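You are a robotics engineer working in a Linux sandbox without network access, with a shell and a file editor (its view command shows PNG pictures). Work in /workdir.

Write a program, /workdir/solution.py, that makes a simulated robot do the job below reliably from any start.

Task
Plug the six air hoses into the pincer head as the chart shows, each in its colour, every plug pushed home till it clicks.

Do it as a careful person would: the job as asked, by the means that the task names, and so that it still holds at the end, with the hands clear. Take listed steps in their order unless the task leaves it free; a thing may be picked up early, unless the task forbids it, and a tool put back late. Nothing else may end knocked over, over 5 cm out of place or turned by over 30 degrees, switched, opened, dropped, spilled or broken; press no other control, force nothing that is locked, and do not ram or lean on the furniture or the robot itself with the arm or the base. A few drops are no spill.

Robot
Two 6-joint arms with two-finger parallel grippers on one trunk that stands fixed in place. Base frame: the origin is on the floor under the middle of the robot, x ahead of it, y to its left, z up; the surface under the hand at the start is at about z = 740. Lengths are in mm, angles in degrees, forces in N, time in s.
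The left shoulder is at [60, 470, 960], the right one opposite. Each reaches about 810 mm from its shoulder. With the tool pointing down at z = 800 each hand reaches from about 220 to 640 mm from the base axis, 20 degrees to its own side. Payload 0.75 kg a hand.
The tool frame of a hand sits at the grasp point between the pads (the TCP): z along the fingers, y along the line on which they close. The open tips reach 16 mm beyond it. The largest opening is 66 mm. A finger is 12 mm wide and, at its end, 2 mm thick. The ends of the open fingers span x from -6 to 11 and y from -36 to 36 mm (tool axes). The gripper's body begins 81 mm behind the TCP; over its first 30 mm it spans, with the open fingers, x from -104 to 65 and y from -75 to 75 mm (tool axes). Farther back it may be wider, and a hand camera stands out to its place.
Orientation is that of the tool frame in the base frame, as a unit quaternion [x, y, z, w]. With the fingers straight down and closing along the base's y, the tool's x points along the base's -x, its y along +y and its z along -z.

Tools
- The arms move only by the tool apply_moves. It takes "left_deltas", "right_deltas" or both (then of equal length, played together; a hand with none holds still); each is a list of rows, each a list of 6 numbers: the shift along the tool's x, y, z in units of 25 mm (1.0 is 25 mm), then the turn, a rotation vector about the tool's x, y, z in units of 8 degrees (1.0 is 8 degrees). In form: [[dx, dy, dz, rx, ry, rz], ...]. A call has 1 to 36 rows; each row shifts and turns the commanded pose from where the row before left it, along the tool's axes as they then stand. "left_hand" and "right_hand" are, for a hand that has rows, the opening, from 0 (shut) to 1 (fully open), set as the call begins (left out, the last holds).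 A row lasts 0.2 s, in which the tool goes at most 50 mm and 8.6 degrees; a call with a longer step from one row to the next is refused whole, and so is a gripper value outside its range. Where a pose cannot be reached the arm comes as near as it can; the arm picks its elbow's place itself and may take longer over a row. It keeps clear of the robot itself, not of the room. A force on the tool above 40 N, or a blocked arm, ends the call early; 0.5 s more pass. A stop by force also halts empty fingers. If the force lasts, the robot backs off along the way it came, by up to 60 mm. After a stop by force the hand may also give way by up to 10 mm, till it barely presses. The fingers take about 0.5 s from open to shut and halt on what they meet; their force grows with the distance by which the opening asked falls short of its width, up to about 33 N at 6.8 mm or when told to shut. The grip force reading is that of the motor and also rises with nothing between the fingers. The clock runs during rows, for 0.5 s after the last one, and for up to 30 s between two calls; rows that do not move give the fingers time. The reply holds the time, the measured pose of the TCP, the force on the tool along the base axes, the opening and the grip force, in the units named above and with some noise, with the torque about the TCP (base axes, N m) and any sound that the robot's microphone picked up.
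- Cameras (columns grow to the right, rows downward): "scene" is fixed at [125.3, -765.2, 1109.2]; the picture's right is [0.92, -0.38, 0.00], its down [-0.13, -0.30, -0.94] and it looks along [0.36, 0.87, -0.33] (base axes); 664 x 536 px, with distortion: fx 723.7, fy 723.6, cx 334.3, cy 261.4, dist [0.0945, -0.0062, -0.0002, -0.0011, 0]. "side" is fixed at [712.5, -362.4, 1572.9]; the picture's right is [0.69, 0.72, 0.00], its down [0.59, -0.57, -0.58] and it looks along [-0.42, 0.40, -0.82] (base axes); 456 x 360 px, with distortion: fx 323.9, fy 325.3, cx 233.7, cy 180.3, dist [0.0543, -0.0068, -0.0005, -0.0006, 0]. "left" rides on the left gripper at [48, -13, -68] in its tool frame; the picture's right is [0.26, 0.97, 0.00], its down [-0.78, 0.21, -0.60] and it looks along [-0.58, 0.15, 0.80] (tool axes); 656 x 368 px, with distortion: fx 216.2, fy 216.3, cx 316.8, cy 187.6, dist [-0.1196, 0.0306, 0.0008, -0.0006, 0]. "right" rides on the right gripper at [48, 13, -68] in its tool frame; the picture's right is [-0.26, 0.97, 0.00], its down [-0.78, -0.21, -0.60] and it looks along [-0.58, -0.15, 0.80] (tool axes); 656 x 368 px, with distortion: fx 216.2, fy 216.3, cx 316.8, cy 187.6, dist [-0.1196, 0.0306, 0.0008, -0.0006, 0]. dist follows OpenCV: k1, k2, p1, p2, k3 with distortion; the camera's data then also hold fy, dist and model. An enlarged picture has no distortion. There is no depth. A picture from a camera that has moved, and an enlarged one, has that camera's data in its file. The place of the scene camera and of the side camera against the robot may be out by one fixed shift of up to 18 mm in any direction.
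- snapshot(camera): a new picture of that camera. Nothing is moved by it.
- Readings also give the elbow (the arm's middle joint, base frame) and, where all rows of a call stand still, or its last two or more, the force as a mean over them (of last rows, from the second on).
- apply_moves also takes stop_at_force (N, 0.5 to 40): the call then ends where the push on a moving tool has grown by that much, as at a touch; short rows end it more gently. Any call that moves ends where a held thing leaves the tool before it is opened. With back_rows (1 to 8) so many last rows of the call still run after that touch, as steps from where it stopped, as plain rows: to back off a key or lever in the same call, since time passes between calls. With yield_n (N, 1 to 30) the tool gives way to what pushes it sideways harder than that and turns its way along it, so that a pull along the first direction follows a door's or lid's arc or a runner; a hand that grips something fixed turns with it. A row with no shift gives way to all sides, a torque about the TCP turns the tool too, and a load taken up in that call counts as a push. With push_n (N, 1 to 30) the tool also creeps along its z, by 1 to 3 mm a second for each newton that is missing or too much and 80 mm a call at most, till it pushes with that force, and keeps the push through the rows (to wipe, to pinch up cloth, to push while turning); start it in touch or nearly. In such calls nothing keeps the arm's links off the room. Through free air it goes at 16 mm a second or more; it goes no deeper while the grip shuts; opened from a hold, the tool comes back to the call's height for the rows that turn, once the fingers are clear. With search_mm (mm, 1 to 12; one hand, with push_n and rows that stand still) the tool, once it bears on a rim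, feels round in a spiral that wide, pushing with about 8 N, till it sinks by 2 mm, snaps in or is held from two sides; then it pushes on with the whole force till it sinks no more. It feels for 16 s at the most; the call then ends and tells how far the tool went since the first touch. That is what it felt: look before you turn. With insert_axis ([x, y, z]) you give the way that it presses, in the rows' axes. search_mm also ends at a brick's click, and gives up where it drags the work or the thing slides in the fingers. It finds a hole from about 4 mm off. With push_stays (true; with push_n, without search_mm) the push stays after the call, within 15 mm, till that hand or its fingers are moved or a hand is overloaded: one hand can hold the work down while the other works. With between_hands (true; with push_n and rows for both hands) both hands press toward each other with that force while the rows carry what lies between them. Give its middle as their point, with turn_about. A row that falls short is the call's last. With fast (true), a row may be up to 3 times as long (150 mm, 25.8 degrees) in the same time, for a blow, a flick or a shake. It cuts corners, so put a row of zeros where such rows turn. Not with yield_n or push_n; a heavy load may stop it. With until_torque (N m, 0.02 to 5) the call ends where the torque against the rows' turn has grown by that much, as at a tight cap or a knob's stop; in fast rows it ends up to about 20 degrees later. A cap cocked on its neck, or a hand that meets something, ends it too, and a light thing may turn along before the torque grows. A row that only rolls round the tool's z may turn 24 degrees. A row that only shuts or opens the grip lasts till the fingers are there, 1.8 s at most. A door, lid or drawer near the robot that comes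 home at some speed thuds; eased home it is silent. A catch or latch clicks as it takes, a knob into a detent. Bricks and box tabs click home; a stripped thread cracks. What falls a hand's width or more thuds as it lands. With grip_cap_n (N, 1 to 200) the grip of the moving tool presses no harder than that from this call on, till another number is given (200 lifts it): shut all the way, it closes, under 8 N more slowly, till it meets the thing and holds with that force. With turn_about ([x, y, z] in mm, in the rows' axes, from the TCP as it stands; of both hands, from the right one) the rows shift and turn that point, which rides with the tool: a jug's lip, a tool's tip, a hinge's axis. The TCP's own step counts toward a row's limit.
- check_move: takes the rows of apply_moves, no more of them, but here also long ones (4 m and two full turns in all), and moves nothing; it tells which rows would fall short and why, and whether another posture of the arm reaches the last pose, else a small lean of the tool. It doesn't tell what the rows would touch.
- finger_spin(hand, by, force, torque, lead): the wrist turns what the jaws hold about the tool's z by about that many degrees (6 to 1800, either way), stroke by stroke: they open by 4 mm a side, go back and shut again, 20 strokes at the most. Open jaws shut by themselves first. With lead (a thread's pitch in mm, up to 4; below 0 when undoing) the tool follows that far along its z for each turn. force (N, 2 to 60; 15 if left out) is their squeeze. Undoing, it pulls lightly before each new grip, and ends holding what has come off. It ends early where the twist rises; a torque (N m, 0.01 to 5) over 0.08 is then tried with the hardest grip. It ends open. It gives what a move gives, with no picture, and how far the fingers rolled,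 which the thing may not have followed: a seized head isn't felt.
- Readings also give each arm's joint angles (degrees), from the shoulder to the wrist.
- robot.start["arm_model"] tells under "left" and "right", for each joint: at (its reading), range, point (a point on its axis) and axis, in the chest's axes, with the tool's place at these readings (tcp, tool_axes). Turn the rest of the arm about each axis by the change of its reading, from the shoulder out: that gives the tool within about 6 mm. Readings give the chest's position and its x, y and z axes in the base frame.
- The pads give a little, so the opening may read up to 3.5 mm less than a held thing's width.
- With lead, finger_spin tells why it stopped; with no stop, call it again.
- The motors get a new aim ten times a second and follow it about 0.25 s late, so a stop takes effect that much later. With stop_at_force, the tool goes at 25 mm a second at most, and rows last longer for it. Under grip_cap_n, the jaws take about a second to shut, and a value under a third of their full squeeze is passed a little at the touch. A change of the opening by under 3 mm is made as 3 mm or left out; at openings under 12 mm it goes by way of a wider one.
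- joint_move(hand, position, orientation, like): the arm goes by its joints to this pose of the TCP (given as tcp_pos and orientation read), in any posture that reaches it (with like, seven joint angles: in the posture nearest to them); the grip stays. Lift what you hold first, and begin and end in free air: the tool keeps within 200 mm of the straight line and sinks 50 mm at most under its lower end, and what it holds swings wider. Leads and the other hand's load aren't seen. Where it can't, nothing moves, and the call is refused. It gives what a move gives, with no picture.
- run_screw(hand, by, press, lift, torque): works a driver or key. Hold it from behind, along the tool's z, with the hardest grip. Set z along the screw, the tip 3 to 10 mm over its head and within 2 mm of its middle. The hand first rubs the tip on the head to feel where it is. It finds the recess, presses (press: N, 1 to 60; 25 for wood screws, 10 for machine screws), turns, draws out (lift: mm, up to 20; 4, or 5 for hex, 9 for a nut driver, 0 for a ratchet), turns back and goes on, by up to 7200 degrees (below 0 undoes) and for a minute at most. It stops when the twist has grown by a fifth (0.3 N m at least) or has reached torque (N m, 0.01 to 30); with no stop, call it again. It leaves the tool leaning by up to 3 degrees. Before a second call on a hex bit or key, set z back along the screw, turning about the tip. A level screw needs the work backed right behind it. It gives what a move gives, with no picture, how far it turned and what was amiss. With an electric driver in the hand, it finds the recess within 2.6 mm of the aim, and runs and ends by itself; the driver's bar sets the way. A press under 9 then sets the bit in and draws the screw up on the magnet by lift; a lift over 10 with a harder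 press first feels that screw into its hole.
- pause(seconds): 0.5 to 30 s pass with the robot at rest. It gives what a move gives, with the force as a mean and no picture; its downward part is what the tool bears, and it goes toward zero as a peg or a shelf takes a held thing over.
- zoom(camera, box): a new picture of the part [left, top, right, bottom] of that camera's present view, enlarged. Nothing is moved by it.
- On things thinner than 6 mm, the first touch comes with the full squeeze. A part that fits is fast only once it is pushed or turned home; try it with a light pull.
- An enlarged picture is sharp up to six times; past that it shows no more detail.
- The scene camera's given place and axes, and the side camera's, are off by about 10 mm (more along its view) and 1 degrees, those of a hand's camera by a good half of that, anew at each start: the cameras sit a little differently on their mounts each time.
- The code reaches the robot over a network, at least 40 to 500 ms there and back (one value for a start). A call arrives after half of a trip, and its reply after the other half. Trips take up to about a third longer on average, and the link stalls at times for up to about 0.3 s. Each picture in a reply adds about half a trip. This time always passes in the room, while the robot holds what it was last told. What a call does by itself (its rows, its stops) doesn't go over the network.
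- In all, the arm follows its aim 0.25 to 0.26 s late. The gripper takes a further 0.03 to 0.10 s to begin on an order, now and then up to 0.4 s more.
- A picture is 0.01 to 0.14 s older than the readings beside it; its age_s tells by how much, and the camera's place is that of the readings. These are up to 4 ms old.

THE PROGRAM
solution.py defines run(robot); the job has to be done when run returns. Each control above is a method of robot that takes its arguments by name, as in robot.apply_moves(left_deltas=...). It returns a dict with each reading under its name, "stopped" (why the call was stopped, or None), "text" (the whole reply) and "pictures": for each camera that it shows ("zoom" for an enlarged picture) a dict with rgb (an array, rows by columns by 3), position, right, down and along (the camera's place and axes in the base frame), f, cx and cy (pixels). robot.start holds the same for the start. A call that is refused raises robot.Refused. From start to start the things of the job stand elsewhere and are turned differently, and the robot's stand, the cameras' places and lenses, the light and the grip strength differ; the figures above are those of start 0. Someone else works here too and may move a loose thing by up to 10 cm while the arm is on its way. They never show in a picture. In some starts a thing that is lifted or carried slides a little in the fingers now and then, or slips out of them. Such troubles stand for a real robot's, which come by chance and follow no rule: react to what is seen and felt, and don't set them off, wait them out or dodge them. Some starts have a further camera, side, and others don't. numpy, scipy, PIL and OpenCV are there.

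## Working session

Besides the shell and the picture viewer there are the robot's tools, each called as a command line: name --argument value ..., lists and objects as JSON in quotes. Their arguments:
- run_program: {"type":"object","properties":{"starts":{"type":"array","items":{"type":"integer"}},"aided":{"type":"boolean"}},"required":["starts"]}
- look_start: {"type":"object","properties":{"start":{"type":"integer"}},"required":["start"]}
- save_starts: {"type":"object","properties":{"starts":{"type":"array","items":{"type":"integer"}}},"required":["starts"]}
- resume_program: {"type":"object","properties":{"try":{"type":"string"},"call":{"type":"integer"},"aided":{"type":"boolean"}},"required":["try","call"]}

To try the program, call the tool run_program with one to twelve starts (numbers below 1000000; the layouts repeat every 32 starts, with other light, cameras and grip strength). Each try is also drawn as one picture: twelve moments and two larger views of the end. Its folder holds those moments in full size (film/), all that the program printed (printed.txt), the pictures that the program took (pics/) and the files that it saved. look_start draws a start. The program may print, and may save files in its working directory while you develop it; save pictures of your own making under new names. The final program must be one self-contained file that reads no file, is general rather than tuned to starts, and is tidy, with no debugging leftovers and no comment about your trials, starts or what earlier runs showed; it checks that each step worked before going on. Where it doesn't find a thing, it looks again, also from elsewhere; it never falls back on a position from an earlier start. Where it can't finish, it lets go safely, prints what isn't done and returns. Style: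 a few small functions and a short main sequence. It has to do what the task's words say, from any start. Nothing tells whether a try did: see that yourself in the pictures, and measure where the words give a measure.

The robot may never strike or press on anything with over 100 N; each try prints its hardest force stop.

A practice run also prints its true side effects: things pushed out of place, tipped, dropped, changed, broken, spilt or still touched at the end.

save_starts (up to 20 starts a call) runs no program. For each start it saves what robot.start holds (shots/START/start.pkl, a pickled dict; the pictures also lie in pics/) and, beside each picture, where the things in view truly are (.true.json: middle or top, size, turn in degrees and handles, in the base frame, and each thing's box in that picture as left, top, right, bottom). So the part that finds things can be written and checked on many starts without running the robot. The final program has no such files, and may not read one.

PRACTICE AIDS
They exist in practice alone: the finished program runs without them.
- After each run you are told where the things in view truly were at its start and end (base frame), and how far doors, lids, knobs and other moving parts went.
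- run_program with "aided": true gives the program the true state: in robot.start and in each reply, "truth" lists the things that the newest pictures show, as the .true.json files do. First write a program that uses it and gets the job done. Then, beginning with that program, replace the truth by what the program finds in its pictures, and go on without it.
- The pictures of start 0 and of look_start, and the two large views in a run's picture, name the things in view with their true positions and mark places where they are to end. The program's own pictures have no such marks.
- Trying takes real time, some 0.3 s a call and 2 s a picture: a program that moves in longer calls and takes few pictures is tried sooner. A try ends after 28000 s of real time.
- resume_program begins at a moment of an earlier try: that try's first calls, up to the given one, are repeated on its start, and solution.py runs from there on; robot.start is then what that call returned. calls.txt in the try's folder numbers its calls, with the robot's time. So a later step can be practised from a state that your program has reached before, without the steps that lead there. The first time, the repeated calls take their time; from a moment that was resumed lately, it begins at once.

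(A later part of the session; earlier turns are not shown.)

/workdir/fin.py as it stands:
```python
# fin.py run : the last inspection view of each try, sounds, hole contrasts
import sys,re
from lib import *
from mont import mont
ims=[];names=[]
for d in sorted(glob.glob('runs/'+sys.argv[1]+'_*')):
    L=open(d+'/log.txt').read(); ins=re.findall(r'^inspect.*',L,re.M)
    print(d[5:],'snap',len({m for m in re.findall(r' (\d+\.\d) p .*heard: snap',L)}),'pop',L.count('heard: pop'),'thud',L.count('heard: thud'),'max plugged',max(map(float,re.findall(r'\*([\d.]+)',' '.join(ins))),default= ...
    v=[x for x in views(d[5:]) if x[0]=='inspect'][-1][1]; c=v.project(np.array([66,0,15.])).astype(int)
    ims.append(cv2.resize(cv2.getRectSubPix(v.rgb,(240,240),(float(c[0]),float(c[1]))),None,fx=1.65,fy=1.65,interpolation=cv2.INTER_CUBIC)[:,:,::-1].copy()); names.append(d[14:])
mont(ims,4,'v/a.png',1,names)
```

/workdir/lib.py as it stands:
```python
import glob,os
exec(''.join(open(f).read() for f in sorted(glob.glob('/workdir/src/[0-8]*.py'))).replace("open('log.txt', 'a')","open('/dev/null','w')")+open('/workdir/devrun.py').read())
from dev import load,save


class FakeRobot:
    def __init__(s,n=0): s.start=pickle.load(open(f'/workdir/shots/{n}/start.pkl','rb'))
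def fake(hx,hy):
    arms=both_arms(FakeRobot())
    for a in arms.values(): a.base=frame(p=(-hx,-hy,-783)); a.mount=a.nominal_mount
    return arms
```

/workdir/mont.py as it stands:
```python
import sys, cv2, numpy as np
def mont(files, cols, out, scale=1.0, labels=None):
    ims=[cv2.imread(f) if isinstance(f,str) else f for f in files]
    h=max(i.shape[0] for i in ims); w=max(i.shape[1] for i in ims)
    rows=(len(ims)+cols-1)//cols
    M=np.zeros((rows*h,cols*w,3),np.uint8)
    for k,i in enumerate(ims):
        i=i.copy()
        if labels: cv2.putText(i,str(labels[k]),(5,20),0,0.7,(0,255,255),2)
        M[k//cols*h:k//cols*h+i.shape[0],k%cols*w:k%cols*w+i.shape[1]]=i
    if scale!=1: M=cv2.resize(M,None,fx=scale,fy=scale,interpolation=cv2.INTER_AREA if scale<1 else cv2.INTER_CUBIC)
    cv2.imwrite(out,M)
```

run_program --starts '[116,117,119,120,121,122,123,124,126,127,145,111]'

```text
start 116: the program ran to its end; ended at 1703 s after 771 calls; force stops 0; side effects: none; picture: runs/062_start116/film.png
truly, at the start (base frame, mm): blue air hose middle [227.0, 268.0, 743.0]; blue hose plug middle [207.0, 168.0, 747.0], turned 2.0 degrees; blue hose plug middle [251.0, 169.0, 747.0], turned 2.0 degrees; red air hose middle [374.0, 362.0, 743.0]; red hose plug middle [318.0, 278.0, 747.0], turned -21.0 degrees; red hose plug middle [359.0, 263.0, 747.0], turned 158.0 degrees; red air hose middle [512.0, 358.0, 743.0]; red hose plug middle [471.0, 266.0, 747.0], turned -11.0 degrees; red hose plug middle [514.0, 257.0, 747.0], turned 168.0 degrees; red air hose middle [312.0, -276.0, 743.0]; red hose plug middle [260.0, -189.0, 747.0], turned -163.0 degrees; red hose plug middle [302.0, -175.0, 747.0], turned -162.0 degrees; blue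 air hose middle [383.0, -251.0, 743.0]; blue hose plug middle [381.0, -150.0, 747.0], turned 163.0 degrees; blue hose plug middle [424.0, -159.0, 747.0], turned -11.0 degrees; blue air hose middle [466.0, -248.0, 743.0]
truly, at the end (base frame, mm): blue air hose middle [412.0, -46.0, 884.0]; blue hose plug middle [470.0, -45.0, 791.0], turned 117.0 degrees; blue hose plug middle [338.0, -50.0, 791.0], turned -172.0 degrees; red air hose middle [383.0, 0.0, 884.0]; red hose plug middle [405.0, -45.0, 791.0], turned 113.0 degrees; red hose plug middle [338.0, 30.0, 791.0], turned 176.0 degrees; red air hose middle [382.0, 26.0, 876.0]; red hose plug middle [405.0, 50.0, 791.0], turned 112.0 degrees; red hose plug middle [338.0, 70.0, 791.0], turned 104.0 degrees; red air hose middle [382.0, 125.0, 887.0]; red hose plug middle [405.0, 145.0, 791.0], turned 77.0 degrees; red hose plug middle [338.0, 110.0, 791.0], turned 8.0 degrees; blue air hose middle [408.0, 136.0, 882.0]; blue hose plug middle [470.0, 145.0, 791.0], turned 93.0 degrees; blue hose plug middle [338.0, 150.0, 791.0], turned -77.0 degrees; blue air hose middle [404.0, 35.0, 881.0]
6 of 6 hoses have clicked home at both ends.

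start 117: the program ran to its end; ended at 1705 s after 772 calls; force stops 0; side effects: none; picture: runs/062_start117/film.png
truly, at the start (base frame, mm): blue air hose middle [315.0, 206.0, 743.0]; blue hose plug middle [306.0, 105.0, 747.0], turned 8.0 degrees; blue hose plug middle [349.0, 110.0, 747.0], turned 8.0 degrees; red air hose middle [393.0, 208.0, 743.0]; red hose plug middle [431.0, 115.0, 747.0], turned 36.0 degrees; red hose plug middle [467.0, 140.0, 747.0], turned -146.0 degrees; red air hose middle [671.0, 192.0, 743.0]; red hose plug middle [599.0, 121.0, 747.0], turned -32.0 degrees; red hose plug middle [636.0, 97.0, 747.0], turned 147.0 degrees; red air hose middle [314.0, -433.0, 743.0]; red hose plug middle [301.0, -333.0, 747.0], turned 174.0 degrees; red hose plug middle [345.0, -337.0, 747.0], turned 174.0 degrees; blue air hose middle [376.0, -393.0, 743.0]; blue hose plug middle [381.0, -292.0, 747.0], turned 159.0 degrees; blue hose plug middle [424.0, -304.0, 747.0], turned -15.0 degrees; blue air hose middle [632.0, -390.0, 743.0]
truly, at the end (base frame, mm): blue air hose middle [467.0, -148.0, 879.0]; blue hose plug middle [520.0, -100.0, 791.0], turned 111.0 degrees; blue hose plug middle [388.0, -160.0, 791.0], turned 148.0 degrees; red air hose middle [434.0, -106.0, 884.0]; red hose plug middle [455.0, -100.0, 791.0], turned 106.0 degrees; red hose plug middle [388.0, -80.0, 791.0], turned 143.0 degrees; red air hose middle [430.0, -67.0, 865.0]; red hose plug middle [455.0, -5.0, 791.0], turned 17.0 degrees; red hose plug middle [388.0, -40.0, 791.0], turned 42.0 degrees; red air hose middle [424.0, -153.0, 885.0]; red hose plug middle [455.0, -195.0, 791.0], turned 90.0 degrees; red hose plug middle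 [388.0, -120.0, 791.0], turned 94.0 degrees; blue air hose middle [460.0, 0.0, 884.0]; blue hose plug middle [520.0, -5.0, 791.0], turned 77.0 degrees; blue hose plug middle [388.0, 0.0, 791.0], turned 0.0 degrees; blue air hose middle [463.0, -153.0, 863.0]
6 of 6 hoses have clicked home at both ends.

start 119: the program ran to its end; ended at 2036 s after 791 calls; force stops 0; side effects: none; picture: runs/062_start119/film.png
truly, at the start (base frame, mm): blue air hose middle [314.0, 413.0, 743.0]; blue hose plug middle [239.0, 345.0, 747.0], turned -35.0 degrees; blue hose plug middle [275.0, 320.0, 747.0], turned -34.0 degrees; red air hose middle [414.0, 408.0, 743.0]; red hose plug middle [368.0, 318.0, 747.0], turned -14.0 degrees; red hose plug middle [411.0, 307.0, 747.0], turned 165.0 degrees; red air hose middle [534.0, 407.0, 743.0]; red hose plug middle [508.0, 310.0, 747.0], turned -2.0 degrees; red hose plug middle [552.0, 308.0, 747.0], turned 177.0 degrees; red air hose middle [266.0, -154.0, 743.0]; red hose plug middle [218.0, -65.0, 747.0], turned -165.0 degrees; red hose plug middle [260.0, -53.0, 747.0], turned -165.0 degrees; blue air hose middle [320.0, -208.0, 745.0]; blue hose plug middle [301.0, -109.0, 747.0], turned -170.0 degrees; blue hose plug middle [344.0, -110.0, 747.0], turned 176.0 degrees; blue air hose middle [604.0, -196.0, 743.0]
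truly, at the end (base frame, mm): blue air hose middle [395.0, 143.0, 847.0]; blue hose plug middle [470.0, 195.0, 792.0], turned 74.0 degrees; blue hose plug middle [338.0, 199.0, 791.0], turned -28.0 degrees; red air hose middle [383.0, 40.0, 883.0]; red hose plug middle [405.0, 5.0, 791.0], turned 104.0 degrees; red hose plug middle [338.0, 80.0, 791.0], turned -172.0 degrees; red air hose middle [383.0, 69.0, 870.0]; red hose plug middle [405.0, 100.0, 791.0], turned 103.0 degrees; red hose plug middle [338.0, 120.0, 791.0], turned 89.0 degrees; red air hose middle [387.0, 165.0, 883.0]; red hose plug middle [405.0, 195.0, 791.0], turned 71.0 degrees; red hose plug middle [338.0, 160.0, 791.0], turned -44.0 degrees; blue air hose middle [377.0, 102.0, 827.0]; blue hose plug middle [470.0, 100.0, 791.0], turned 76.0 degrees; blue hose plug middle [338.0, 39.0, 792.0], turned 60.0 degrees; blue air hose middle [399.0, 49.0, 860.0]
6 of 6 hoses have clicked home at both ends.

start 120: the program ran to its end; ended at 1655 s after 731 calls; force stops 0; side effects: none; picture: runs/062_start120/film.png
truly, at the start (base frame, mm): blue air hose middle [351.0, 355.0, 743.0]; blue hose plug middle [320.0, 258.0, 747.0], turned -4.0 degrees; blue hose plug middle [364.0, 255.0, 747.0], turned -4.0 degrees; red air hose middle [441.0, 313.0, 743.0]; red hose plug middle [410.0, 217.0, 747.0], turned -5.0 degrees; red hose plug middle [454.0, 213.0, 747.0], turned 174.0 degrees; red air hose middle [583.0, 297.0, 743.0]; red hose plug middle [598.0, 198.0, 747.0], turned 22.0 degrees; red hose plug middle [639.0, 213.0, 747.0], turned -159.0 degrees; red air hose middle [323.0, -373.0, 743.0]; red hose plug middle [311.0, -272.0, 747.0], turned 172.0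 degrees; red hose plug middle [355.0, -277.0, 747.0], turned 173.0 degrees; blue air hose middle [439.0, -361.0, 743.0]; blue hose plug middle [403.0, -266.0, 747.0], turned 177.0 degrees; blue hose plug middle [447.0, -260.0, 747.0], turned 8.0 degrees; blue air hose middle [607.0, -316.0, 743.0]
truly, at the end (base frame, mm): blue air hose middle [456.0, -24.0, 883.0]; blue hose plug middle [520.0, 0.0, 791.0], turned 77.0 degrees; blue hose plug middle [388.0, -60.0, 791.0], turned -167.0 degrees; red air hose middle [438.0, -59.0, 882.0]; red hose plug middle [455.0, -95.0, 791.0], turned 96.0 degrees; red hose plug middle [388.0, -20.0, 791.0], turned 171.0 degrees; red air hose middle [436.0, 23.0, 840.0]; red hose plug middle [455.0, 95.0, 791.0], turned 99.0 degrees; red hose plug middle [388.0, 60.0, 791.0], turned 87.0 degrees; red air hose middle [437.0, 21.0, 886.0]; red hose plug middle [455.0, 0.0, 791.0], turned 77.0 degrees; red hose plug middle [388.0, 20.0, 791.0], turned 15.0 degrees; blue air hose middle [462.0, 100.0, 884.0]; blue hose plug middle [520.0, 95.0, 791.0], turned 65.0 degrees; blue hose plug middle [388.0, 100.0, 791.0], turned 4.0 degrees; blue air hose middle [454.0, -60.0, 871.0]
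6 of 6 hoses have clicked home at both ends.

start 121: the program ran to its end; ended at 2223 s after 969 calls; force stops 0; side effects: none; picture: runs/062_start121/film.png
truly, at the start (base frame, mm): blue air hose middle [258.0, 228.0, 743.0]; blue hose plug middle [263.0, 127.0, 747.0], turned 16.0 degrees; blue hose plug middle [306.0, 138.0, 747.0], turned 16.0 degrees; red air hose middle [432.0, 251.0, 743.0]; red hose plug middle [422.0, 150.0, 747.0], turned 8.0 degrees; red hose plug middle [466.0, 156.0, 747.0], turned -173.0 degrees; red air hose middle [594.0, 269.0, 743.0]; red hose plug middle [554.0, 176.0, 747.0], turned -10.0 degrees; red hose plug middle [597.0, 168.0, 747.0], turned 169.0 degrees; red air hose middle [254.0, -323.0, 743.0]; red hose plug middle [268.0, -223.0, 747.0], turned 157.0 degrees; red hose plug middle [309.0, -238.0, 747.0], turned 156.0 degrees; blue air hose middle [403.0, -361.0, 743.0]; blue hose plug middle [405.0, -260.0, 747.0], turned 156.0 degrees; blue hose plug middle [448.0, -271.0, 747.0], turned -13.0 degrees; blue air hose middle [523.0, -397.0, 743.0]
truly, at the end (base frame, mm): blue air hose middle [457.0, -129.0, 881.0]; blue hose plug middle [520.0, -145.0, 791.0], turned 86.0 degrees; blue hose plug middle [388.0, -150.0, 791.0], turned -130.0 degrees; red air hose middle [427.0, -115.0, 885.0]; red hose plug middle [455.0, -145.0, 791.0], turned 118.0 degrees; red hose plug middle [388.0, -70.0, 791.0], turned 127.0 degrees; red air hose middle [414.0, -94.0, 815.0]; red hose plug middle [455.0, -50.0, 791.0], turned 104.0 degrees; red hose plug middle [388.0, -30.0, 791.0], turned 109.0 degrees; red air hose middle [434.0, 19.0, 886.0]; red hose plug middle [455.0, 45.0,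 791.0], turned 71.0 degrees; red hose plug middle [388.0, 10.0, 791.0], turned -2.0 degrees; blue air hose middle [461.0, 49.0, 884.0]; blue hose plug middle [520.0, 45.0, 791.0], turned 73.0 degrees; blue hose plug middle [388.0, 50.0, 791.0], turned 5.0 degrees; blue air hose middle [455.0, -58.0, 878.0]
Trouble: the plug in port 4 did not click.
Trouble: the plug in port 4 did not click.
Trouble: the plug in port 4 did not click.
6 of 6 hoses have clicked home at both ends.

start 122: the program ran to its end; ended at 1734 s after 711 calls; force stops 0; side effects: none; picture: runs/062_start122/film.png
truly, at the start (base frame, mm): blue air hose middle [311.0, 357.0, 743.0]; blue hose plug middle [332.0, 258.0, 747.0], turned 25.0 degrees; blue hose plug middle [372.0, 276.0, 747.0], turned 26.0 degrees; red air hose middle [482.0, 304.0, 743.0]; red hose plug middle [430.0, 217.0, 747.0], turned -18.0 degrees; red hose plug middle [471.0, 203.0, 747.0], turned 161.0 degrees; red air hose middle [559.0, 320.0, 743.0]; red hose plug middle [514.0, 229.0, 747.0], turned -13.0 degrees; red hose plug middle [557.0, 219.0, 747.0], turned 166.0 degrees; red air hose middle [345.0, -289.0, 743.0]; red hose plug middle [325.0, -189.0, 747.0], turned 177.0 degrees; red hose plug middle [370.0, -191.0, 747.0], turned 178.0 degrees; blue air hose middle [455.0, -337.0, 743.0]; blue hose plug middle [392.0, -258.0, 747.0], turned -159.0 degrees; blue hose plug middle [432.0, -239.0, 747.0], turned 26.0 degrees; blue air hose middle [668.0, -272.0, 743.0]
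truly, at the end (base frame, mm): blue air hose middle [454.0, -32.0, 882.0]; blue hose plug middle [520.0, 0.0, 791.0], turned 108.0 degrees; blue hose plug middle [388.0, -60.0, 791.0], turned 177.0 degrees; red air hose middle [439.0, -43.0, 881.0]; red hose plug middle [455.0, -95.0, 791.0], turned 114.0 degrees; red hose plug middle [388.0, -20.0, 791.0], turned 177.0 degrees; red air hose middle [438.0, 25.0, 852.0]; red hose plug middle [455.0, 94.0, 791.0], turned 104.0 degrees; red hose plug middle [388.0, 60.0, 791.0], turned 41.0 degrees; red air hose middle [436.0, 23.0, 886.0]; red hose plug middle [455.0, 0.0, 791.0], turned 75.0 degrees; red hose plug middle [388.0, 20.0, 791.0], turned 19.0 degrees; blue air hose middle [461.0, -64.0, 872.0]; blue hose plug middle [520.0, -95.0, 791.0], turned 85.0 degrees; blue hose plug middle [388.0, -100.0, 791.0], turned 132.0 degrees; blue air hose middle [458.0, 103.0, 885.0]
6 of 6 hoses have clicked home at both ends.

start 123: the program ran to its end; ended at 1633 s after 716 calls; force stops 0; side effects: none; picture: runs/062_start123/film.png
truly, at the start (base frame, mm): blue air hose middle [359.0, 381.0, 743.0]; blue hose plug middle [346.0, 281.0, 747.0], turned 6.0 degrees; blue hose plug middle [390.0, 285.0, 747.0], turned 6.0 degrees; red air hose middle [390.0, 303.0, 744.0]; red hose plug middle [393.0, 202.0, 747.0], turned -166.0 degrees; red hose plug middle [436.0, 213.0, 747.0], turned -165.0 degrees; red air hose middle [462.0, 312.0, 743.0]; red hose plug middle [494.0, 216.0, 747.0], turned 32.0 degrees; red hose plug middle [532.0, 239.0, 747.0], turned -150.0 degrees; red air hose middle [289.0, -339.0, 743.0]; red hose plug middle [331.0, -247.0, 747.0], turned 141.0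 degrees; red hose plug middle [366.0, -274.0, 747.0], turned 142.0 degrees; blue air hose middle [447.0, -298.0, 743.0]; blue hose plug middle [413.0, -203.0, 747.0], turned 177.0 degrees; blue hose plug middle [456.0, -197.0, 747.0], turned 8.0 degrees; blue air hose middle [521.0, -293.0, 743.0]
truly, at the end (base frame, mm): blue air hose middle [460.0, -98.0, 885.0]; blue hose plug middle [520.0, -95.0, 791.0], turned 109.0 degrees; blue hose plug middle [388.0, -100.0, 791.0], turned 170.0 degrees; red air hose middle [438.0, -50.0, 882.0]; red hose plug middle [455.0, -95.0, 791.0], turned 111.0 degrees; red hose plug middle [388.0, -20.0, 791.0], turned 171.0 degrees; red air hose middle [421.0, -11.0, 884.0]; red hose plug middle [455.0, 0.0, 791.0], turned 92.0 degrees; red hose plug middle [388.0, 20.0, 791.0], turned 88.0 degrees; red air hose middle [435.0, 68.0, 886.0]; red hose plug middle [455.0, 94.0, 791.0], turned 75.0 degrees; red hose plug middle [388.0, 60.0, 791.0], turned 0.0 degrees; blue air hose middle [461.0, 104.0, 884.0]; blue hose plug middle [520.0, 94.0, 791.0], turned 71.0 degrees; blue hose plug middle [388.0, 100.0, 791.0], turned 29.0 degrees; blue air hose middle [460.0, -25.0, 882.0]
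6 of 6 hoses have clicked home at both ends.

start 124: the program ran to its end; ended at 1792 s after 812 calls; force stops 0; side effects: none; picture: runs/062_start124/film.png
truly, at the start (base frame, mm): blue air hose middle [330.0, 428.0, 743.0]; blue hose plug middle [332.0, 327.0, 747.0], turned 15.0 degrees; blue hose plug middle [375.0, 338.0, 747.0], turned 15.0 degrees; red air hose middle [499.0, 415.0, 743.0]; red hose plug middle [434.0, 338.0, 747.0], turned -27.0 degrees; red hose plug middle [473.0, 318.0, 747.0], turned 152.0 degrees; red air hose middle [702.0, 385.0, 743.0]; red hose plug middle [652.0, 297.0, 747.0], turned -16.0 degrees; red hose plug middle [694.0, 284.0, 747.0], turned 163.0 degrees; red air hose middle [339.0, -220.0, 743.0]; red hose plug middle [312.0, -122.0, 747.0], turned -179.0 degrees; red hose plug middle [356.0, -120.0, 747.0], turned -178.0 degrees; blue air hose middle [554.0, -239.0, 743.0]; blue hose plug middle [481.0, -169.0, 747.0], turned -157.0 degrees; blue hose plug middle [518.0, -145.0, 747.0], turned 34.0 degrees; blue air hose middle [659.0, -231.0, 743.0]
truly, at the end (base frame, mm): blue air hose middle [511.0, 5.0, 885.0]; blue hose plug middle [570.0, 5.0, 791.0], turned 96.0 degrees; blue hose plug middle [438.0, 0.0, 791.0], turned -173.0 degrees; red air hose middle [486.0, 42.0, 883.0]; red hose plug middle [505.0, 5.0, 791.0], turned 103.0 degrees; red hose plug middle [438.0, 80.0, 791.0], turned 164.0 degrees; red air hose middle [468.0, 142.0, 871.0]; red hose plug middle [505.0, 195.0, 791.0], turned 12.0 degrees; red hose plug middle [438.0, 160.0, 791.0], turned 13.0 degrees; red air hose middle [497.0, 147.0, 870.0]; red hose plug middle [505.0, 100.0, 791.0], turned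 83.0 degrees; red hose plug middle [438.0, 120.0, 791.0], turned 43.0 degrees; blue air hose middle [490.0, 108.0, 831.0]; blue hose plug middle [570.0, 100.0, 791.0], turned 77.0 degrees; blue hose plug middle [438.0, 40.0, 791.0], turned 78.0 degrees; blue air hose middle [507.0, 184.0, 882.0]
6 of 6 hoses have clicked home at both ends.

start 126: the program ran to its end; ended at 1595 s after 737 calls; force stops 0; side effects: none; picture: runs/062_start126/film.png
truly, at the start (base frame, mm): blue air hose middle [326.0, 222.0, 743.0]; blue hose plug middle [267.0, 139.0, 747.0], turned -22.0 degrees; blue hose plug middle [307.0, 122.0, 747.0], turned -22.0 degrees; red air hose middle [404.0, 304.0, 743.0]; red hose plug middle [376.0, 208.0, 747.0], turned -3.0 degrees; red hose plug middle [420.0, 205.0, 747.0], turned 176.0 degrees; red air hose middle [575.0, 251.0, 743.0]; red hose plug middle [567.0, 150.0, 747.0], turned 8.0 degrees; red hose plug middle [610.0, 156.0, 747.0], turned -173.0 degrees; red air hose middle [307.0, -371.0, 743.0]; red hose plug middle [300.0, -270.0, 747.0], turned 170.0 degrees; red hose plug middle [344.0, -276.0, 747.0], turned 171.0 degrees; blue air hose middle [405.0, -400.0, 743.0]; blue hose plug middle [416.0, -300.0, 747.0], turned 151.0 degrees; blue hose plug middle [457.0, -314.0, 747.0], turned -18.0 degrees; blue air hose middle [582.0, -392.0, 743.0]
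truly, at the end (base frame, mm): blue air hose middle [460.0, -126.0, 880.0]; blue hose plug middle [520.0, -145.0, 791.0], turned 91.0 degrees; blue hose plug middle [388.0, -150.0, 791.0], turned -124.0 degrees; red air hose middle [438.0, -26.0, 849.0]; red hose plug middle [455.0, 45.0, 791.0], turned 94.0 degrees; red hose plug middle [388.0, 10.0, 791.0], turned 36.0 degrees; red air hose middle [431.0, -111.0, 884.0]; red hose plug middle [455.0, -145.0, 791.0], turned 118.0 degrees; red hose plug middle [388.0, -70.0, 791.0], turned 161.0 degrees; red air hose middle [439.0, -27.0, 885.0]; red hose plug middle [455.0, -50.0, 791.0], turned 74.0 degrees; red hose plug middle [388.0, -30.0, 791.0], turned 13.0 degrees; blue air hose middle [461.0, 50.0, 884.0]; blue hose plug middle [520.0, 45.0, 791.0], turned 63.0 degrees; blue hose plug middle [388.0, 50.0, 791.0], turned 1.0 degrees; blue air hose middle [454.0, -58.0, 877.0]
6 of 6 hoses have clicked home at both ends.

start 127: the program ran to its end; ended at 1973 s after 823 calls; force stops 0; side effects: none; picture: runs/062_start127/film.png
truly, at the start (base frame, mm): blue air hose middle [361.0, 474.0, 746.0]; blue hose plug middle [310.0, 386.0, 747.0], turned -30.0 degrees; blue hose plug middle [356.0, 372.0, 747.0], turned -137.0 degrees; red air hose middle [386.0, 439.0, 743.0]; red hose plug middle [423.0, 345.0, 747.0], turned 36.0 degrees; red hose plug middle [459.0, 370.0, 747.0], turned -149.0 degrees; red air hose middle [476.0, 398.0, 743.0]; red hose plug middle [508.0, 301.0, 747.0], turned 34.0 degrees; red hose plug middle [544.0, 325.0, 747.0], turned -148.0 degrees; red air hose middle [279.0, -215.0, 743.0]; red hose plug middle [252.0, -117.0, 747.0], turned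 -179.0 degrees; red hose plug middle [296.0, -115.0, 747.0], turned -178.0 degrees; blue air hose middle [444.0, -191.0, 743.0]; blue hose plug middle [408.0, -97.0, 747.0], turned 178.0 degrees; blue hose plug middle [451.0, -90.0, 747.0], turned 9.0 degrees; blue air hose middle [586.0, -219.0, 743.0]
truly, at the end (base frame, mm): blue air hose middle [364.0, 473.0, 743.0]; blue hose plug middle [310.0, 387.0, 747.0], turned -20.0 degrees; blue hose plug middle [356.0, 372.0, 747.0], turned -15.0 degrees; red air hose middle [423.0, 53.0, 808.0]; red hose plug middle [454.0, 100.0, 791.0], turned 109.0 degrees; red hose plug middle [388.0, 119.0, 791.0], turned 98.0 degrees; red air hose middle [474.0, 141.0, 771.0]; red hose plug middle [420.0, 153.0, 781.0], turned -133.0 degrees; red hose plug middle [370.0, 99.0, 792.0], turned -84.0 degrees; red air hose middle [438.0, 124.0, 835.0]; red hose plug middle [455.0, 195.0, 791.0], turned 84.0 degrees; red hose plug middle [388.0, 160.0, 791.0], turned -55.0 degrees; blue air hose middle [447.0, 60.0, 842.0]; blue hose plug middle [520.0, 100.0, 791.0], turned 63.0 degrees; blue hose plug middle [388.0, 40.0, 791.0], turned 93.0 degrees; blue air hose middle [448.0, 134.0, 835.0]
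Trouble: no loose red hose was found.
Trouble: no loose red hose was found.
Trouble: no loose red hose was found.
Trouble: no loose red hose was found.
Trouble: no loose red hose was found.
Trouble: no loose red hose was found.
Trouble: no loose red hose was found.
Trouble: no loose red hose was found.
Not done: the hose from port 4 to RIGHT red.
Not done: the hose from port 6 to RIGHT blue.
4 of 6 hoses have clicked home at both ends.

start 145: the program ran to its end; ended at 1946 s after 853 calls; force stops 0; side effects: none; picture: runs/062_start145/film.png
truly, at the start (base frame, mm): blue air hose middle [337.0, 259.0, 743.0]; blue hose plug middle [332.0, 158.0, 747.0], turned 10.0 degrees; blue hose plug middle [375.0, 165.0, 747.0], turned 11.0 degrees; red air hose middle [521.0, 307.0, 743.0]; red hose plug middle [474.0, 218.0, 747.0], turned -15.0 degrees; red hose plug middle [516.0, 206.0, 747.0], turned 164.0 degrees; red air hose middle [644.0, 253.0, 743.0]; red hose plug middle [592.0, 167.0, 747.0], turned -18.0 degrees; red hose plug middle [634.0, 153.0, 747.0], turned 161.0 degrees; red air hose middle [407.0, -363.0, 746.0]; red hose plug middle [357.0, -272.0, 747.0], turned -160.0 degrees; red hose plug middle [393.0, -266.0, 747.0], turned -159.0 degrees; blue air hose middle [468.0, -367.0, 744.0]; blue hose plug middle [456.0, -268.0, 747.0], turned 175.0 degrees; blue hose plug middle [498.0, -270.0, 747.0], turned 176.0 degrees; blue air hose middle [617.0, -369.0, 743.0]
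truly, at the end (base frame, mm): blue air hose middle [506.0, -99.0, 880.0]; blue hose plug middle [570.0, -50.0, 791.0], turned 106.0 degrees; blue hose plug middle [438.0, -110.0, 791.0], turned 146.0 degrees; red air hose middle [453.0, -96.0, 808.0]; red hose plug middle [505.0, -50.0, 791.0], turned 82.0 degrees; red hose plug middle [438.0, -30.0, 791.0], turned 103.0 degrees; red air hose middle [481.0, -111.0, 886.0]; red hose plug middle [505.0, -145.0, 791.0], turned 65.0 degrees; red hose plug middle [438.0, -70.0, 791.0], turned -170.0 degrees; red air hose middle [483.0, 21.0, 886.0]; red hose plug middle [505.0, 45.0, 791.0], turned 88.0 degrees; red hose plug middle [438.0, 10.0, 791.0], turned -17.0 degrees; blue air hose middle [508.0, 43.0, 884.0]; blue hose plug middle [438.0, 50.0, 791.0], turned -174.0 degrees; blue hose plug middle [570.0, 45.0, 791.0], turned -119.0 degrees; blue air hose middle [507.0, -100.0, 858.0]
Trouble: the plug in port 6 did not click.
6 of 6 hoses have clicked home at both ends.

start 111: the program ran to its end; ended at 1795 s after 782 calls; force stops 0; side effects: none; picture: runs/062_start111/film.png
truly, at the start (base frame, mm): blue air hose middle [235.0, 223.0, 743.0]; blue hose plug middle [231.0, 121.0, 747.0], turned 11.0 degrees; blue hose plug middle [274.0, 129.0, 747.0], turned 11.0 degrees; red air hose middle [356.0, 194.0, 743.0]; red hose plug middle [316.0, 101.0, 747.0], turned -10.0 degrees; red hose plug middle [359.0, 93.0, 747.0], turned 169.0 degrees; red air hose middle [567.0, 156.0, 743.0]; red hose plug middle [583.0, 56.0, 747.0], turned 22.0 degrees; red hose plug middle [624.0, 72.0, 747.0], turned -159.0 degrees; red air hose middle [325.0, -417.0, 743.0]; red hose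 plug middle [260.0, -340.0, 747.0], turned -154.0 degrees; red hose plug middle [299.0, -319.0, 747.0], turned -153.0 degrees; blue air hose middle [422.0, -452.0, 745.0]; blue hose plug middle [360.0, -368.0, 747.0], turned 28.0 degrees; blue hose plug middle [408.0, -354.0, 747.0], turned 15.0 degrees; blue air hose middle [446.0, -400.0, 744.0]
truly, at the end (base frame, mm): blue air hose middle [412.0, -216.0, 840.0]; blue hose plug middle [470.0, -195.0, 791.0], turned 62.0 degrees; blue hose plug middle [338.0, -200.0, 791.0], turned -121.0 degrees; red air hose middle [386.0, -153.0, 883.0]; red hose plug middle [405.0, -195.0, 791.0], turned 117.0 degrees; red hose plug middle [338.0, -120.0, 791.0], turned 158.0 degrees; red air hose middle [388.0, -78.0, 837.0]; red hose plug middle [405.0, -5.0, 791.0], turned 92.0 degrees; red hose plug middle [338.0, -40.0, 791.0], turned 78.0 degrees; red air hose middle [392.0, -67.0, 881.0]; red hose plug middle [405.0, -100.0, 791.0], turned 77.0 degrees; red hose plug middle [338.0, -80.0, 791.0], turned 30.0 degrees; blue air hose middle [405.0, -107.0, 877.0]; blue hose plug middle [470.0, -100.0, 791.0], turned 83.0 degrees; blue hose plug middle [338.0, -160.0, 791.0], turned 98.0 degrees; blue air hose middle [411.0, -3.0, 884.0]
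6 of 6 hoses have clicked home at both ends.
```

```bash
cd /workdir; python3 fin.py 062
```

```text
062_start111 snap 12 pop 0 thud 0 max plugged 1.0 SNAG 0 PECK 0 MISS 0 stands 0.99
062_start116 snap 12 pop 0 thud 0 max plugged 1.2 SNAG 0 PECK 0 MISS 0 stands 0.98
062_start117 snap 12 pop 0 thud 0 max plugged 1.1 SNAG 0 PECK 2 MISS 0 stands 0.98
062_start119 snap 12 pop 0 thud 0 max plugged 1.2 SNAG 0 PECK 1 MISS 0 stands 1.02
062_start120 snap 12 pop 0 thud 0 max plugged 1.1 SNAG 0 PECK 0 MISS 0 stands 1.1
062_start121 snap 12 pop 0 thud 0 max plugged 1.1 SNAG 0 PECK 0 MISS 0 stands 1.05
062_start122 snap 12 pop 0 thud 0 max plugged 1.0 SNAG 0 PECK 0 MISS 0 stands 1.04
062_start123 snap 12 pop 0 thud 0 max plugged 1.2 SNAG 0 PECK 3 MISS 0 stands 1.04
062_start124 snap 12 pop 0 thud 0 max plugged 1.0 SNAG 0 PECK 0 MISS 0 stands 1.0
062_start126 snap 12 pop 0 thud 0 max plugged 1.5 SNAG 0 PECK 0 MISS 0 stands 1.01
062_start127 snap 8 pop 0 thud 0 max plugged 1.0 SNAG 0 PECK 0 MISS 0 stands 1.37
062_start145 snap 12 pop 0 thud 0 max plugged 1.0 SNAG 1 PECK 0 MISS 0 stands 0.98
```

View /workdir/v/a.png

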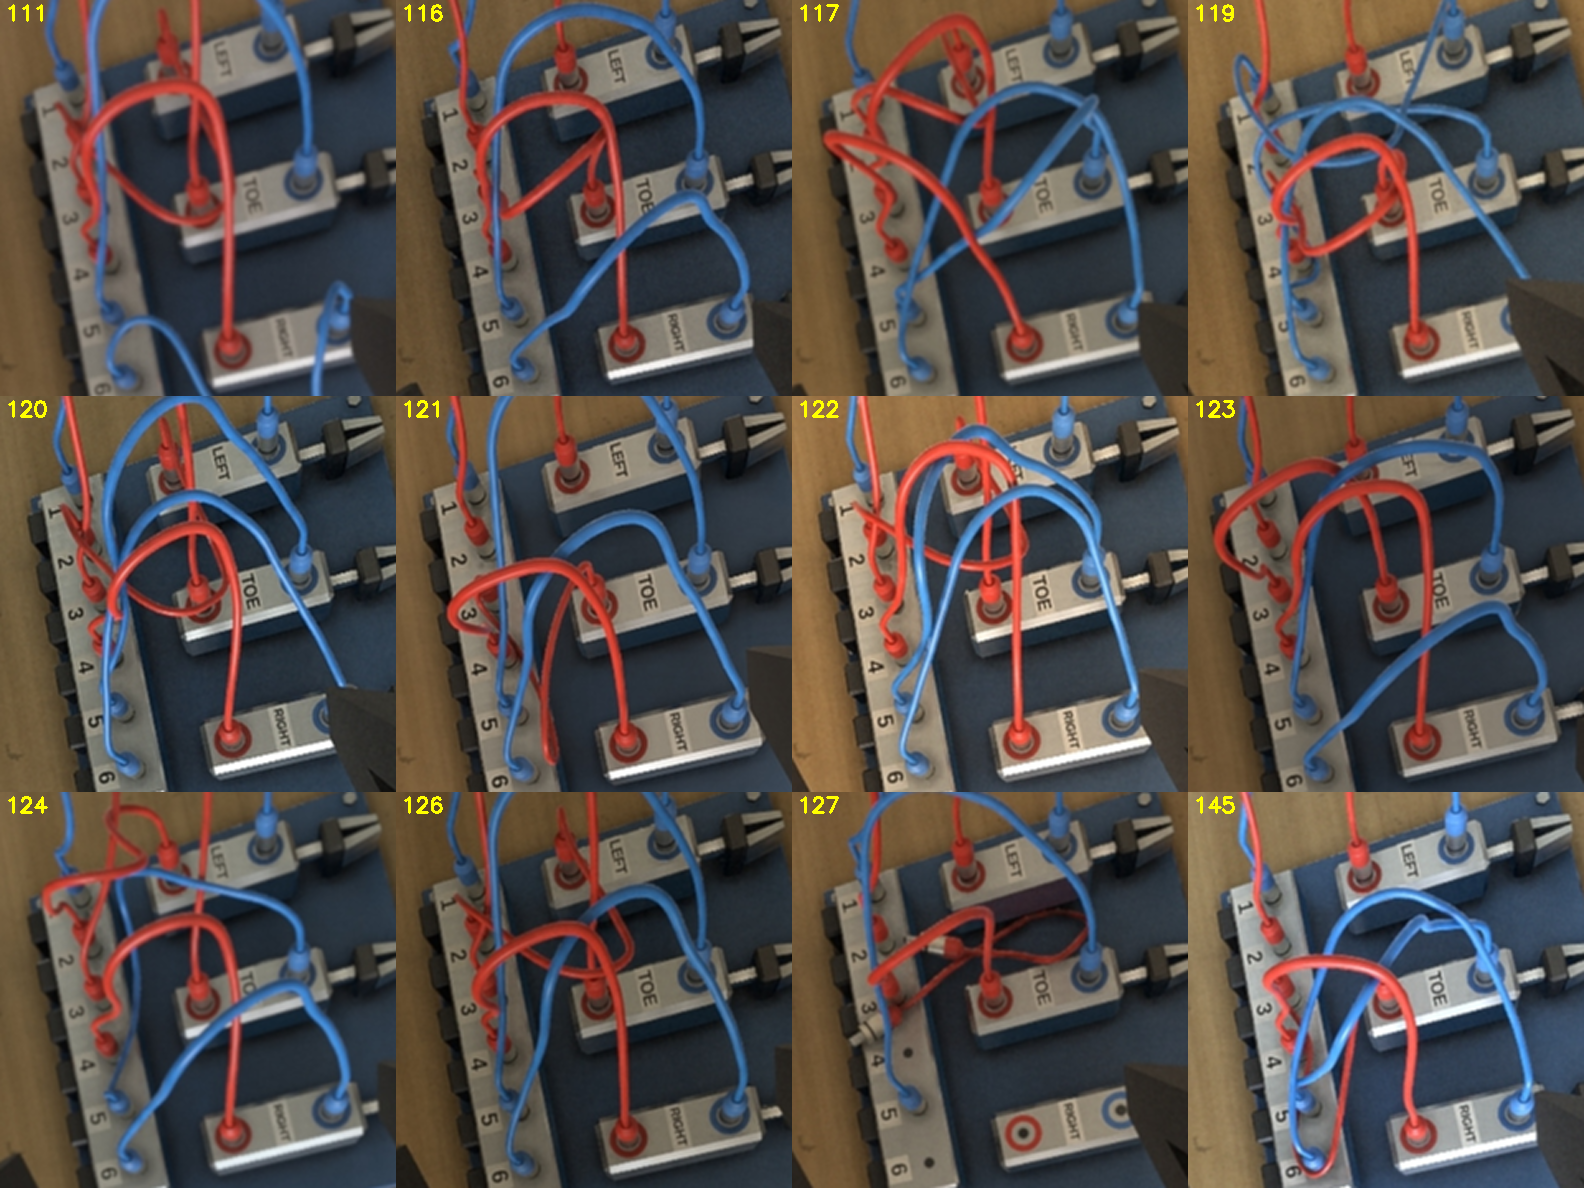

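```bash
cd /workdir; cat lg.sh; cat kv.py; ./lg.sh 062_start127 | cut -c1-330 | head -60
```

```text
#!/bin/bash
# compact log
grep -v '^   [lr] \|  press\|^route\|^plugs\|^sight\|^ \+\[\|^near [rb][el][du]\|^HOME\|^above' runs/$1/log.txt | sed 's/ \+/ /g; s/\(hanging [^]]*\] [^,]*\),.*/\1/' | cut -c1-${2:-120}
# kv.py cols run:tag:index ... : kept views
import sys,cv2,numpy as np
from lib import *
from mont import mont
ims=[];names=[]
for a in sys.argv[2:]:
    r,tag,idx=a.split(':'); vs=[v for v in views(r) if v[0]==tag]
    for i in idx.split(','):
        t,v,e=vs[int(i)]; im=v.rgb.copy()
        if tag in('held','near'): im=draw(v,e[0])
        ims.append(im[:,:,::-1].copy()); names.append(f'{r[9:]} {tag}{i}')
cols=int(sys.argv[1]); mont(ims,cols,'v/a.png',min(1,2.4/cols),names)
cal left 16 [375.3 91.7 778.9] [16.8 -0.5 4.1 -0.2 -0.1 -0.4 -0.1 0.1 0.5 3.3 1.6 -0.1 1.7 5. 3.3 -0.4 0.2 0.1] res 0.10
cal right 13 [387.4 98.2 777.7] [ 4.7 -7.2 5.3 0.2 -0.3 -1. -0.1 0.4 0.4 -0.2 -0.1 1.1 3.9 3.8 -2.2 0.3 0.2 0.3] res 0.0
HOSE ('3', 'TOE red') 188.7
near left red[ 71.4 269.7 -36.2]h-54p0s0.56 (42, 0)
shut [ 6.5 0. 16.5] [7.4 0. 6.7]
hanging [-27.9 -95.4 215. ] [red[ -12.2 -105.5 213.4]h-110p-86s0.62
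shut [ 8.2 -0. 12.7] [ 7.5 -0. 6.6]
PORT TOE red right 70 8 263.1
held [ 8.2 0. 11.6] tip [23.4 0.3 26. ] ang 43.6 0.7 [0.41, 0.42, 0.43]
started [-0.5 -0.7 -7.7]
stands 0.87
PORT 3 left -80 5 293.0
held [ 7.9 0.2 15.2] tip [23.1 -0.3 29.7] ang 43.7 -1.4 [0.4, 0.42, 0.42]
started [-0. 0.2 -6.9]
stands 0.54
PORT 3 left -80 5 334.7
contact [ 0.9 -0.7 -1.5]
PORT TOE red left -110 9 357.7
contact [ 1.4 -1.9 -2.7]
inspect 2.8 3.0 *0.7 2.7 2.8 2.7 3.0 *0.8 0.8 2.6 2.4 2.4
inspect 2.5 1.1 *0.8 2.2 2.5 2.6 2.2 *0.8 2.6 2.3 2.3 1.4
HOSE ('5', 'TOE blue') 407.2
near right blue[ 62.4 -188.8 -36.2]h98p0s0.52 (42, 0)
shut [ 8.1 -0. 17.4] [ 7.4 -0. 6.7]
hanging [-27.9 -95.4 215. ] [blue[ 3.6 -16.9 191.8]h103p-77s0.18
shut [ 8.5 0. 13.4] [7.4 0. 6.7]
PORT TOE blue left -90 10 478.3
held [ 7. -0.6 20.6] tip [23.3 -1.7 33.8] ang 39.0 -3.0 [0.25, 0.53, 0.53]
started [-1. 0. -6.6]
stands 0.95
PORT 5 right 90 5 509.6
held [ 8.7 -0. 16.6] tip [24.5 0.2 30.5] ang 41.5 0.5 [0.27, 0.33, 0.34]
started [-0.3 1.1 -6.2]
stands 0.71
PORT 5 right 90 5 554.9
contact [ 0.7 0.1 -4.9]
PORT TOE blue left -90 10 588.1
contact [ 1.3 -1.2 -2.1]
inspect 2.8 2.9 *0.7 2.6 *0.8 2.6 3.1 *0.6 2.0 2.6 *0.9 2.4
inspect 2.5 2.2 *0.9 2.1 *0.7 2.3 2.3 *0.8 2.5 1.8 *1.0 0.9
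HOSE ('2', 'LEFT red') 642.0
near right red[ -93.4 -213.3 -36.2]h92p0s0.48 (42, 0)
shut [ 6.9 0. 16.6] [7.4 0. 6.7]
hanging [-27.9 -95.4 215. ] [red[-14.1 -79.6 216.6]h119p-84s0.49
shut [10.3 0. 12.9] [7.5 0. 6.6]
PORT LEFT red left -80 3 717.7
held [13.2 0. 14.4] tip [28.4 -0.7 28.8] ang 43.6 -1.9 [0.47, 0.47, 0.47]
started [-1.2 0.2 -7.4]
stands 0.86
PORT 4 right 20 46 751.7
held [ 7.8 -0.2 16.3] tip [22.9 0.2 30.9] ang 44.1 1.1 [0.38, 0.38, 0.39]
started [-0.6 -0.8 -6.5]
stands 1.10
PORT 4 left 10 48 796.6
shut [ 7.2 0. 13.9] [ 7.4 -0. 6.7]
PORT 2 left -70 10 827.6
held [ 8.1 0.1 13.9] tip [24.1 0.1 27.4] ang 40.2 0.0 [0.47, 0.49, 0.5]
started [ 0.1 0.7 -8. ]
stands 0.76
PORT 2 left -70 10 871.8
```

View /workdir/runs/062_start127/film.png

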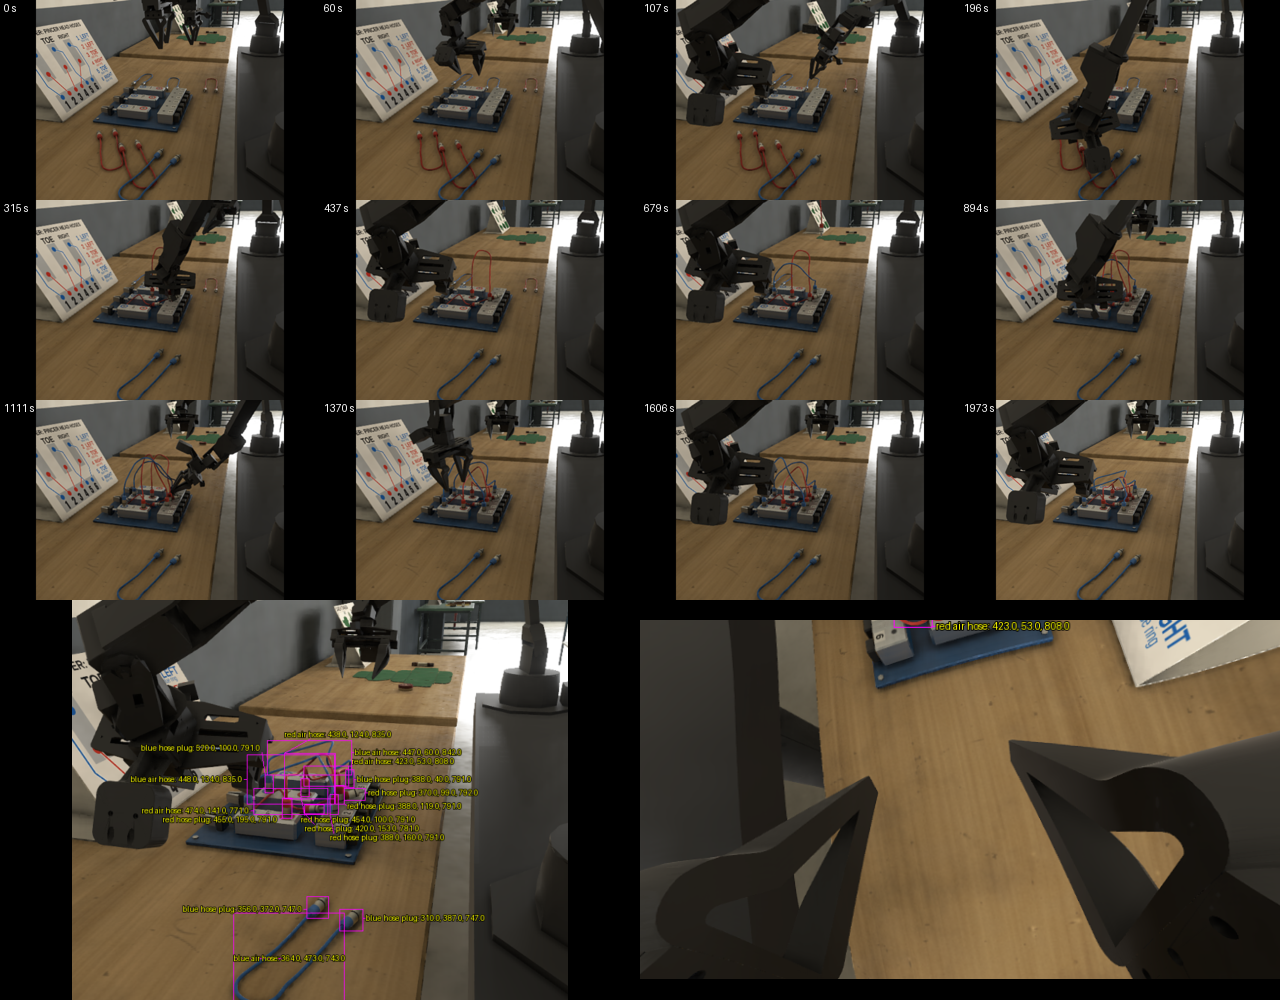

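```bash
cd /workdir; python3 kv.py 3 062_start127:survey:0 062_start127:near:0 062_start127:hang:0,1 062_start127:held:0,1 062_start127:inspect:0,1 062_start127:survey:4; ./lg.sh 062_start127 | sed -n 60,110p
```

```text
PORT 2 left -70 10 871.8
contact [ 0.7 -1.9 -2.9]
PORT LEFT red left -80 5 891.4
contact [ 0.9 -2.2 -1.4]
inspect 2.6 *0.6 *0.6 2.3 *0.8 2.4 *1.0 *0.7 1.1 2.6 *0.9 2.5
inspect 2.5 *0.7 *0.7 2.1 *0.7 2.5 *0.9 *0.9 2.4 1.6 *1.0 1.5
HOSE ('1', 'LEFT blue') 938.2
near right blue[ 219.2 -219.2 -36.2]h92p4s0.62 (42, -16)
shut [ 5.2 0. 19.2] [7.4 0. 6.7]
hanging [-27.9 -95.4 215. ] [blue[ 7.4 -17.4 189.5]h113p-75s0.18
shut [11.9 0. 13.5] [7.5 0. 6.6]
PORT LEFT blue left -90 9 1009.2
held [13.4 -0.1 13.8] tip [29. -1.3 27.9] ang 42.1 -3.3 [0.47, 0.48, 0.49]
started [-0.4 -0.5 -7. ]
stands 0.95
PORT 4 right 10 43 1040.6
held [ 7.4 -0.1 19.6] tip [24.1 0.6 32.3] ang 37.1 1.9 [0.42, 0.42, 0.42]
started [ 1.5 0.7 -6.6]
stands 1.37
PORT 4 left 10 49 1087.0
shut [ 8.1 0. 14. ] [ 7.5 -0. 6.7]
PORT 1 left -80 9 1118.4
held [ 7.5 0.1 13.1] tip [24.7 0.2 25.1] ang 34.8 0.2 [0.47, 0.48, 0.49]
started [ 0.4 -0.4 -8. ]
stands 0.88
PORT 1 left -80 9 1165.9
contact [ 0.5 -1.2 -2.5]
PORT LEFT blue left -90 9 1187.3
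contact [ 1.4 -0.8 -2.1]
inspect *0.9 *0.5 *0.5 2.4 *0.7 1.5 *1.0 *0.7 1.0 *0.9 *0.8 2.4
inspect *0.9 *0.8 *0.8 2.2 *0.7 2.4 *0.9 *0.9 2.6 *0.9 *1.0 1.7
HOSE ('4', 'RIGHT red') 1234.0
near left red[-19. 0.7 6.6]h122p-17s0.44 (42, 0)
near left red[-24.6 123.6 7.9]h89p-38s0.38 (42, -8)
TROUBLE no loose red hose was found 1324.5
near left red[ 79.3 -62.8 13.8]h6p-0s0.41 (42, 0)
near left red[-26.6 126.5 4.5]h67p-14s0.35 (42, 0)
TROUBLE no loose red hose was found 1424.9
near left red[-25.8 104.4 6.8]h-137p-0s0.36 (-20, 24)
near left red[-24.6 -14.4 6.8]h143p-0s0.43 (0, 0)
near left red[-27.8 117.5 4.9]h95p-40s0.36 (0, -8)
TROUBLE no loose red hose was found 1529.7
near right red[-15.4 -86.2 6.8]h136p0s0.39 (42, 0)
TROUBLE no loose red hose was found 1591.0
near left red[58.4 21.5 12.9]h118p9s0.40 (0, 0)
near left red[-23.3 129.3 7.7]h73p-23s0.36 (0, 0)
TROUBLE no loose red hose was found 1686.8
near right red[ 68.1 -63.9 6.7]h72p-16s0.46 (42, 0)
TROUBLE no loose red hose was found 1748.1
near right red[ 55.3 -104.8 6.8]h149p-26s0.34 (42, -16)
near left red[ 56.9 -91.9 6.8]h-127p-8s0.38 (42, 0)
```

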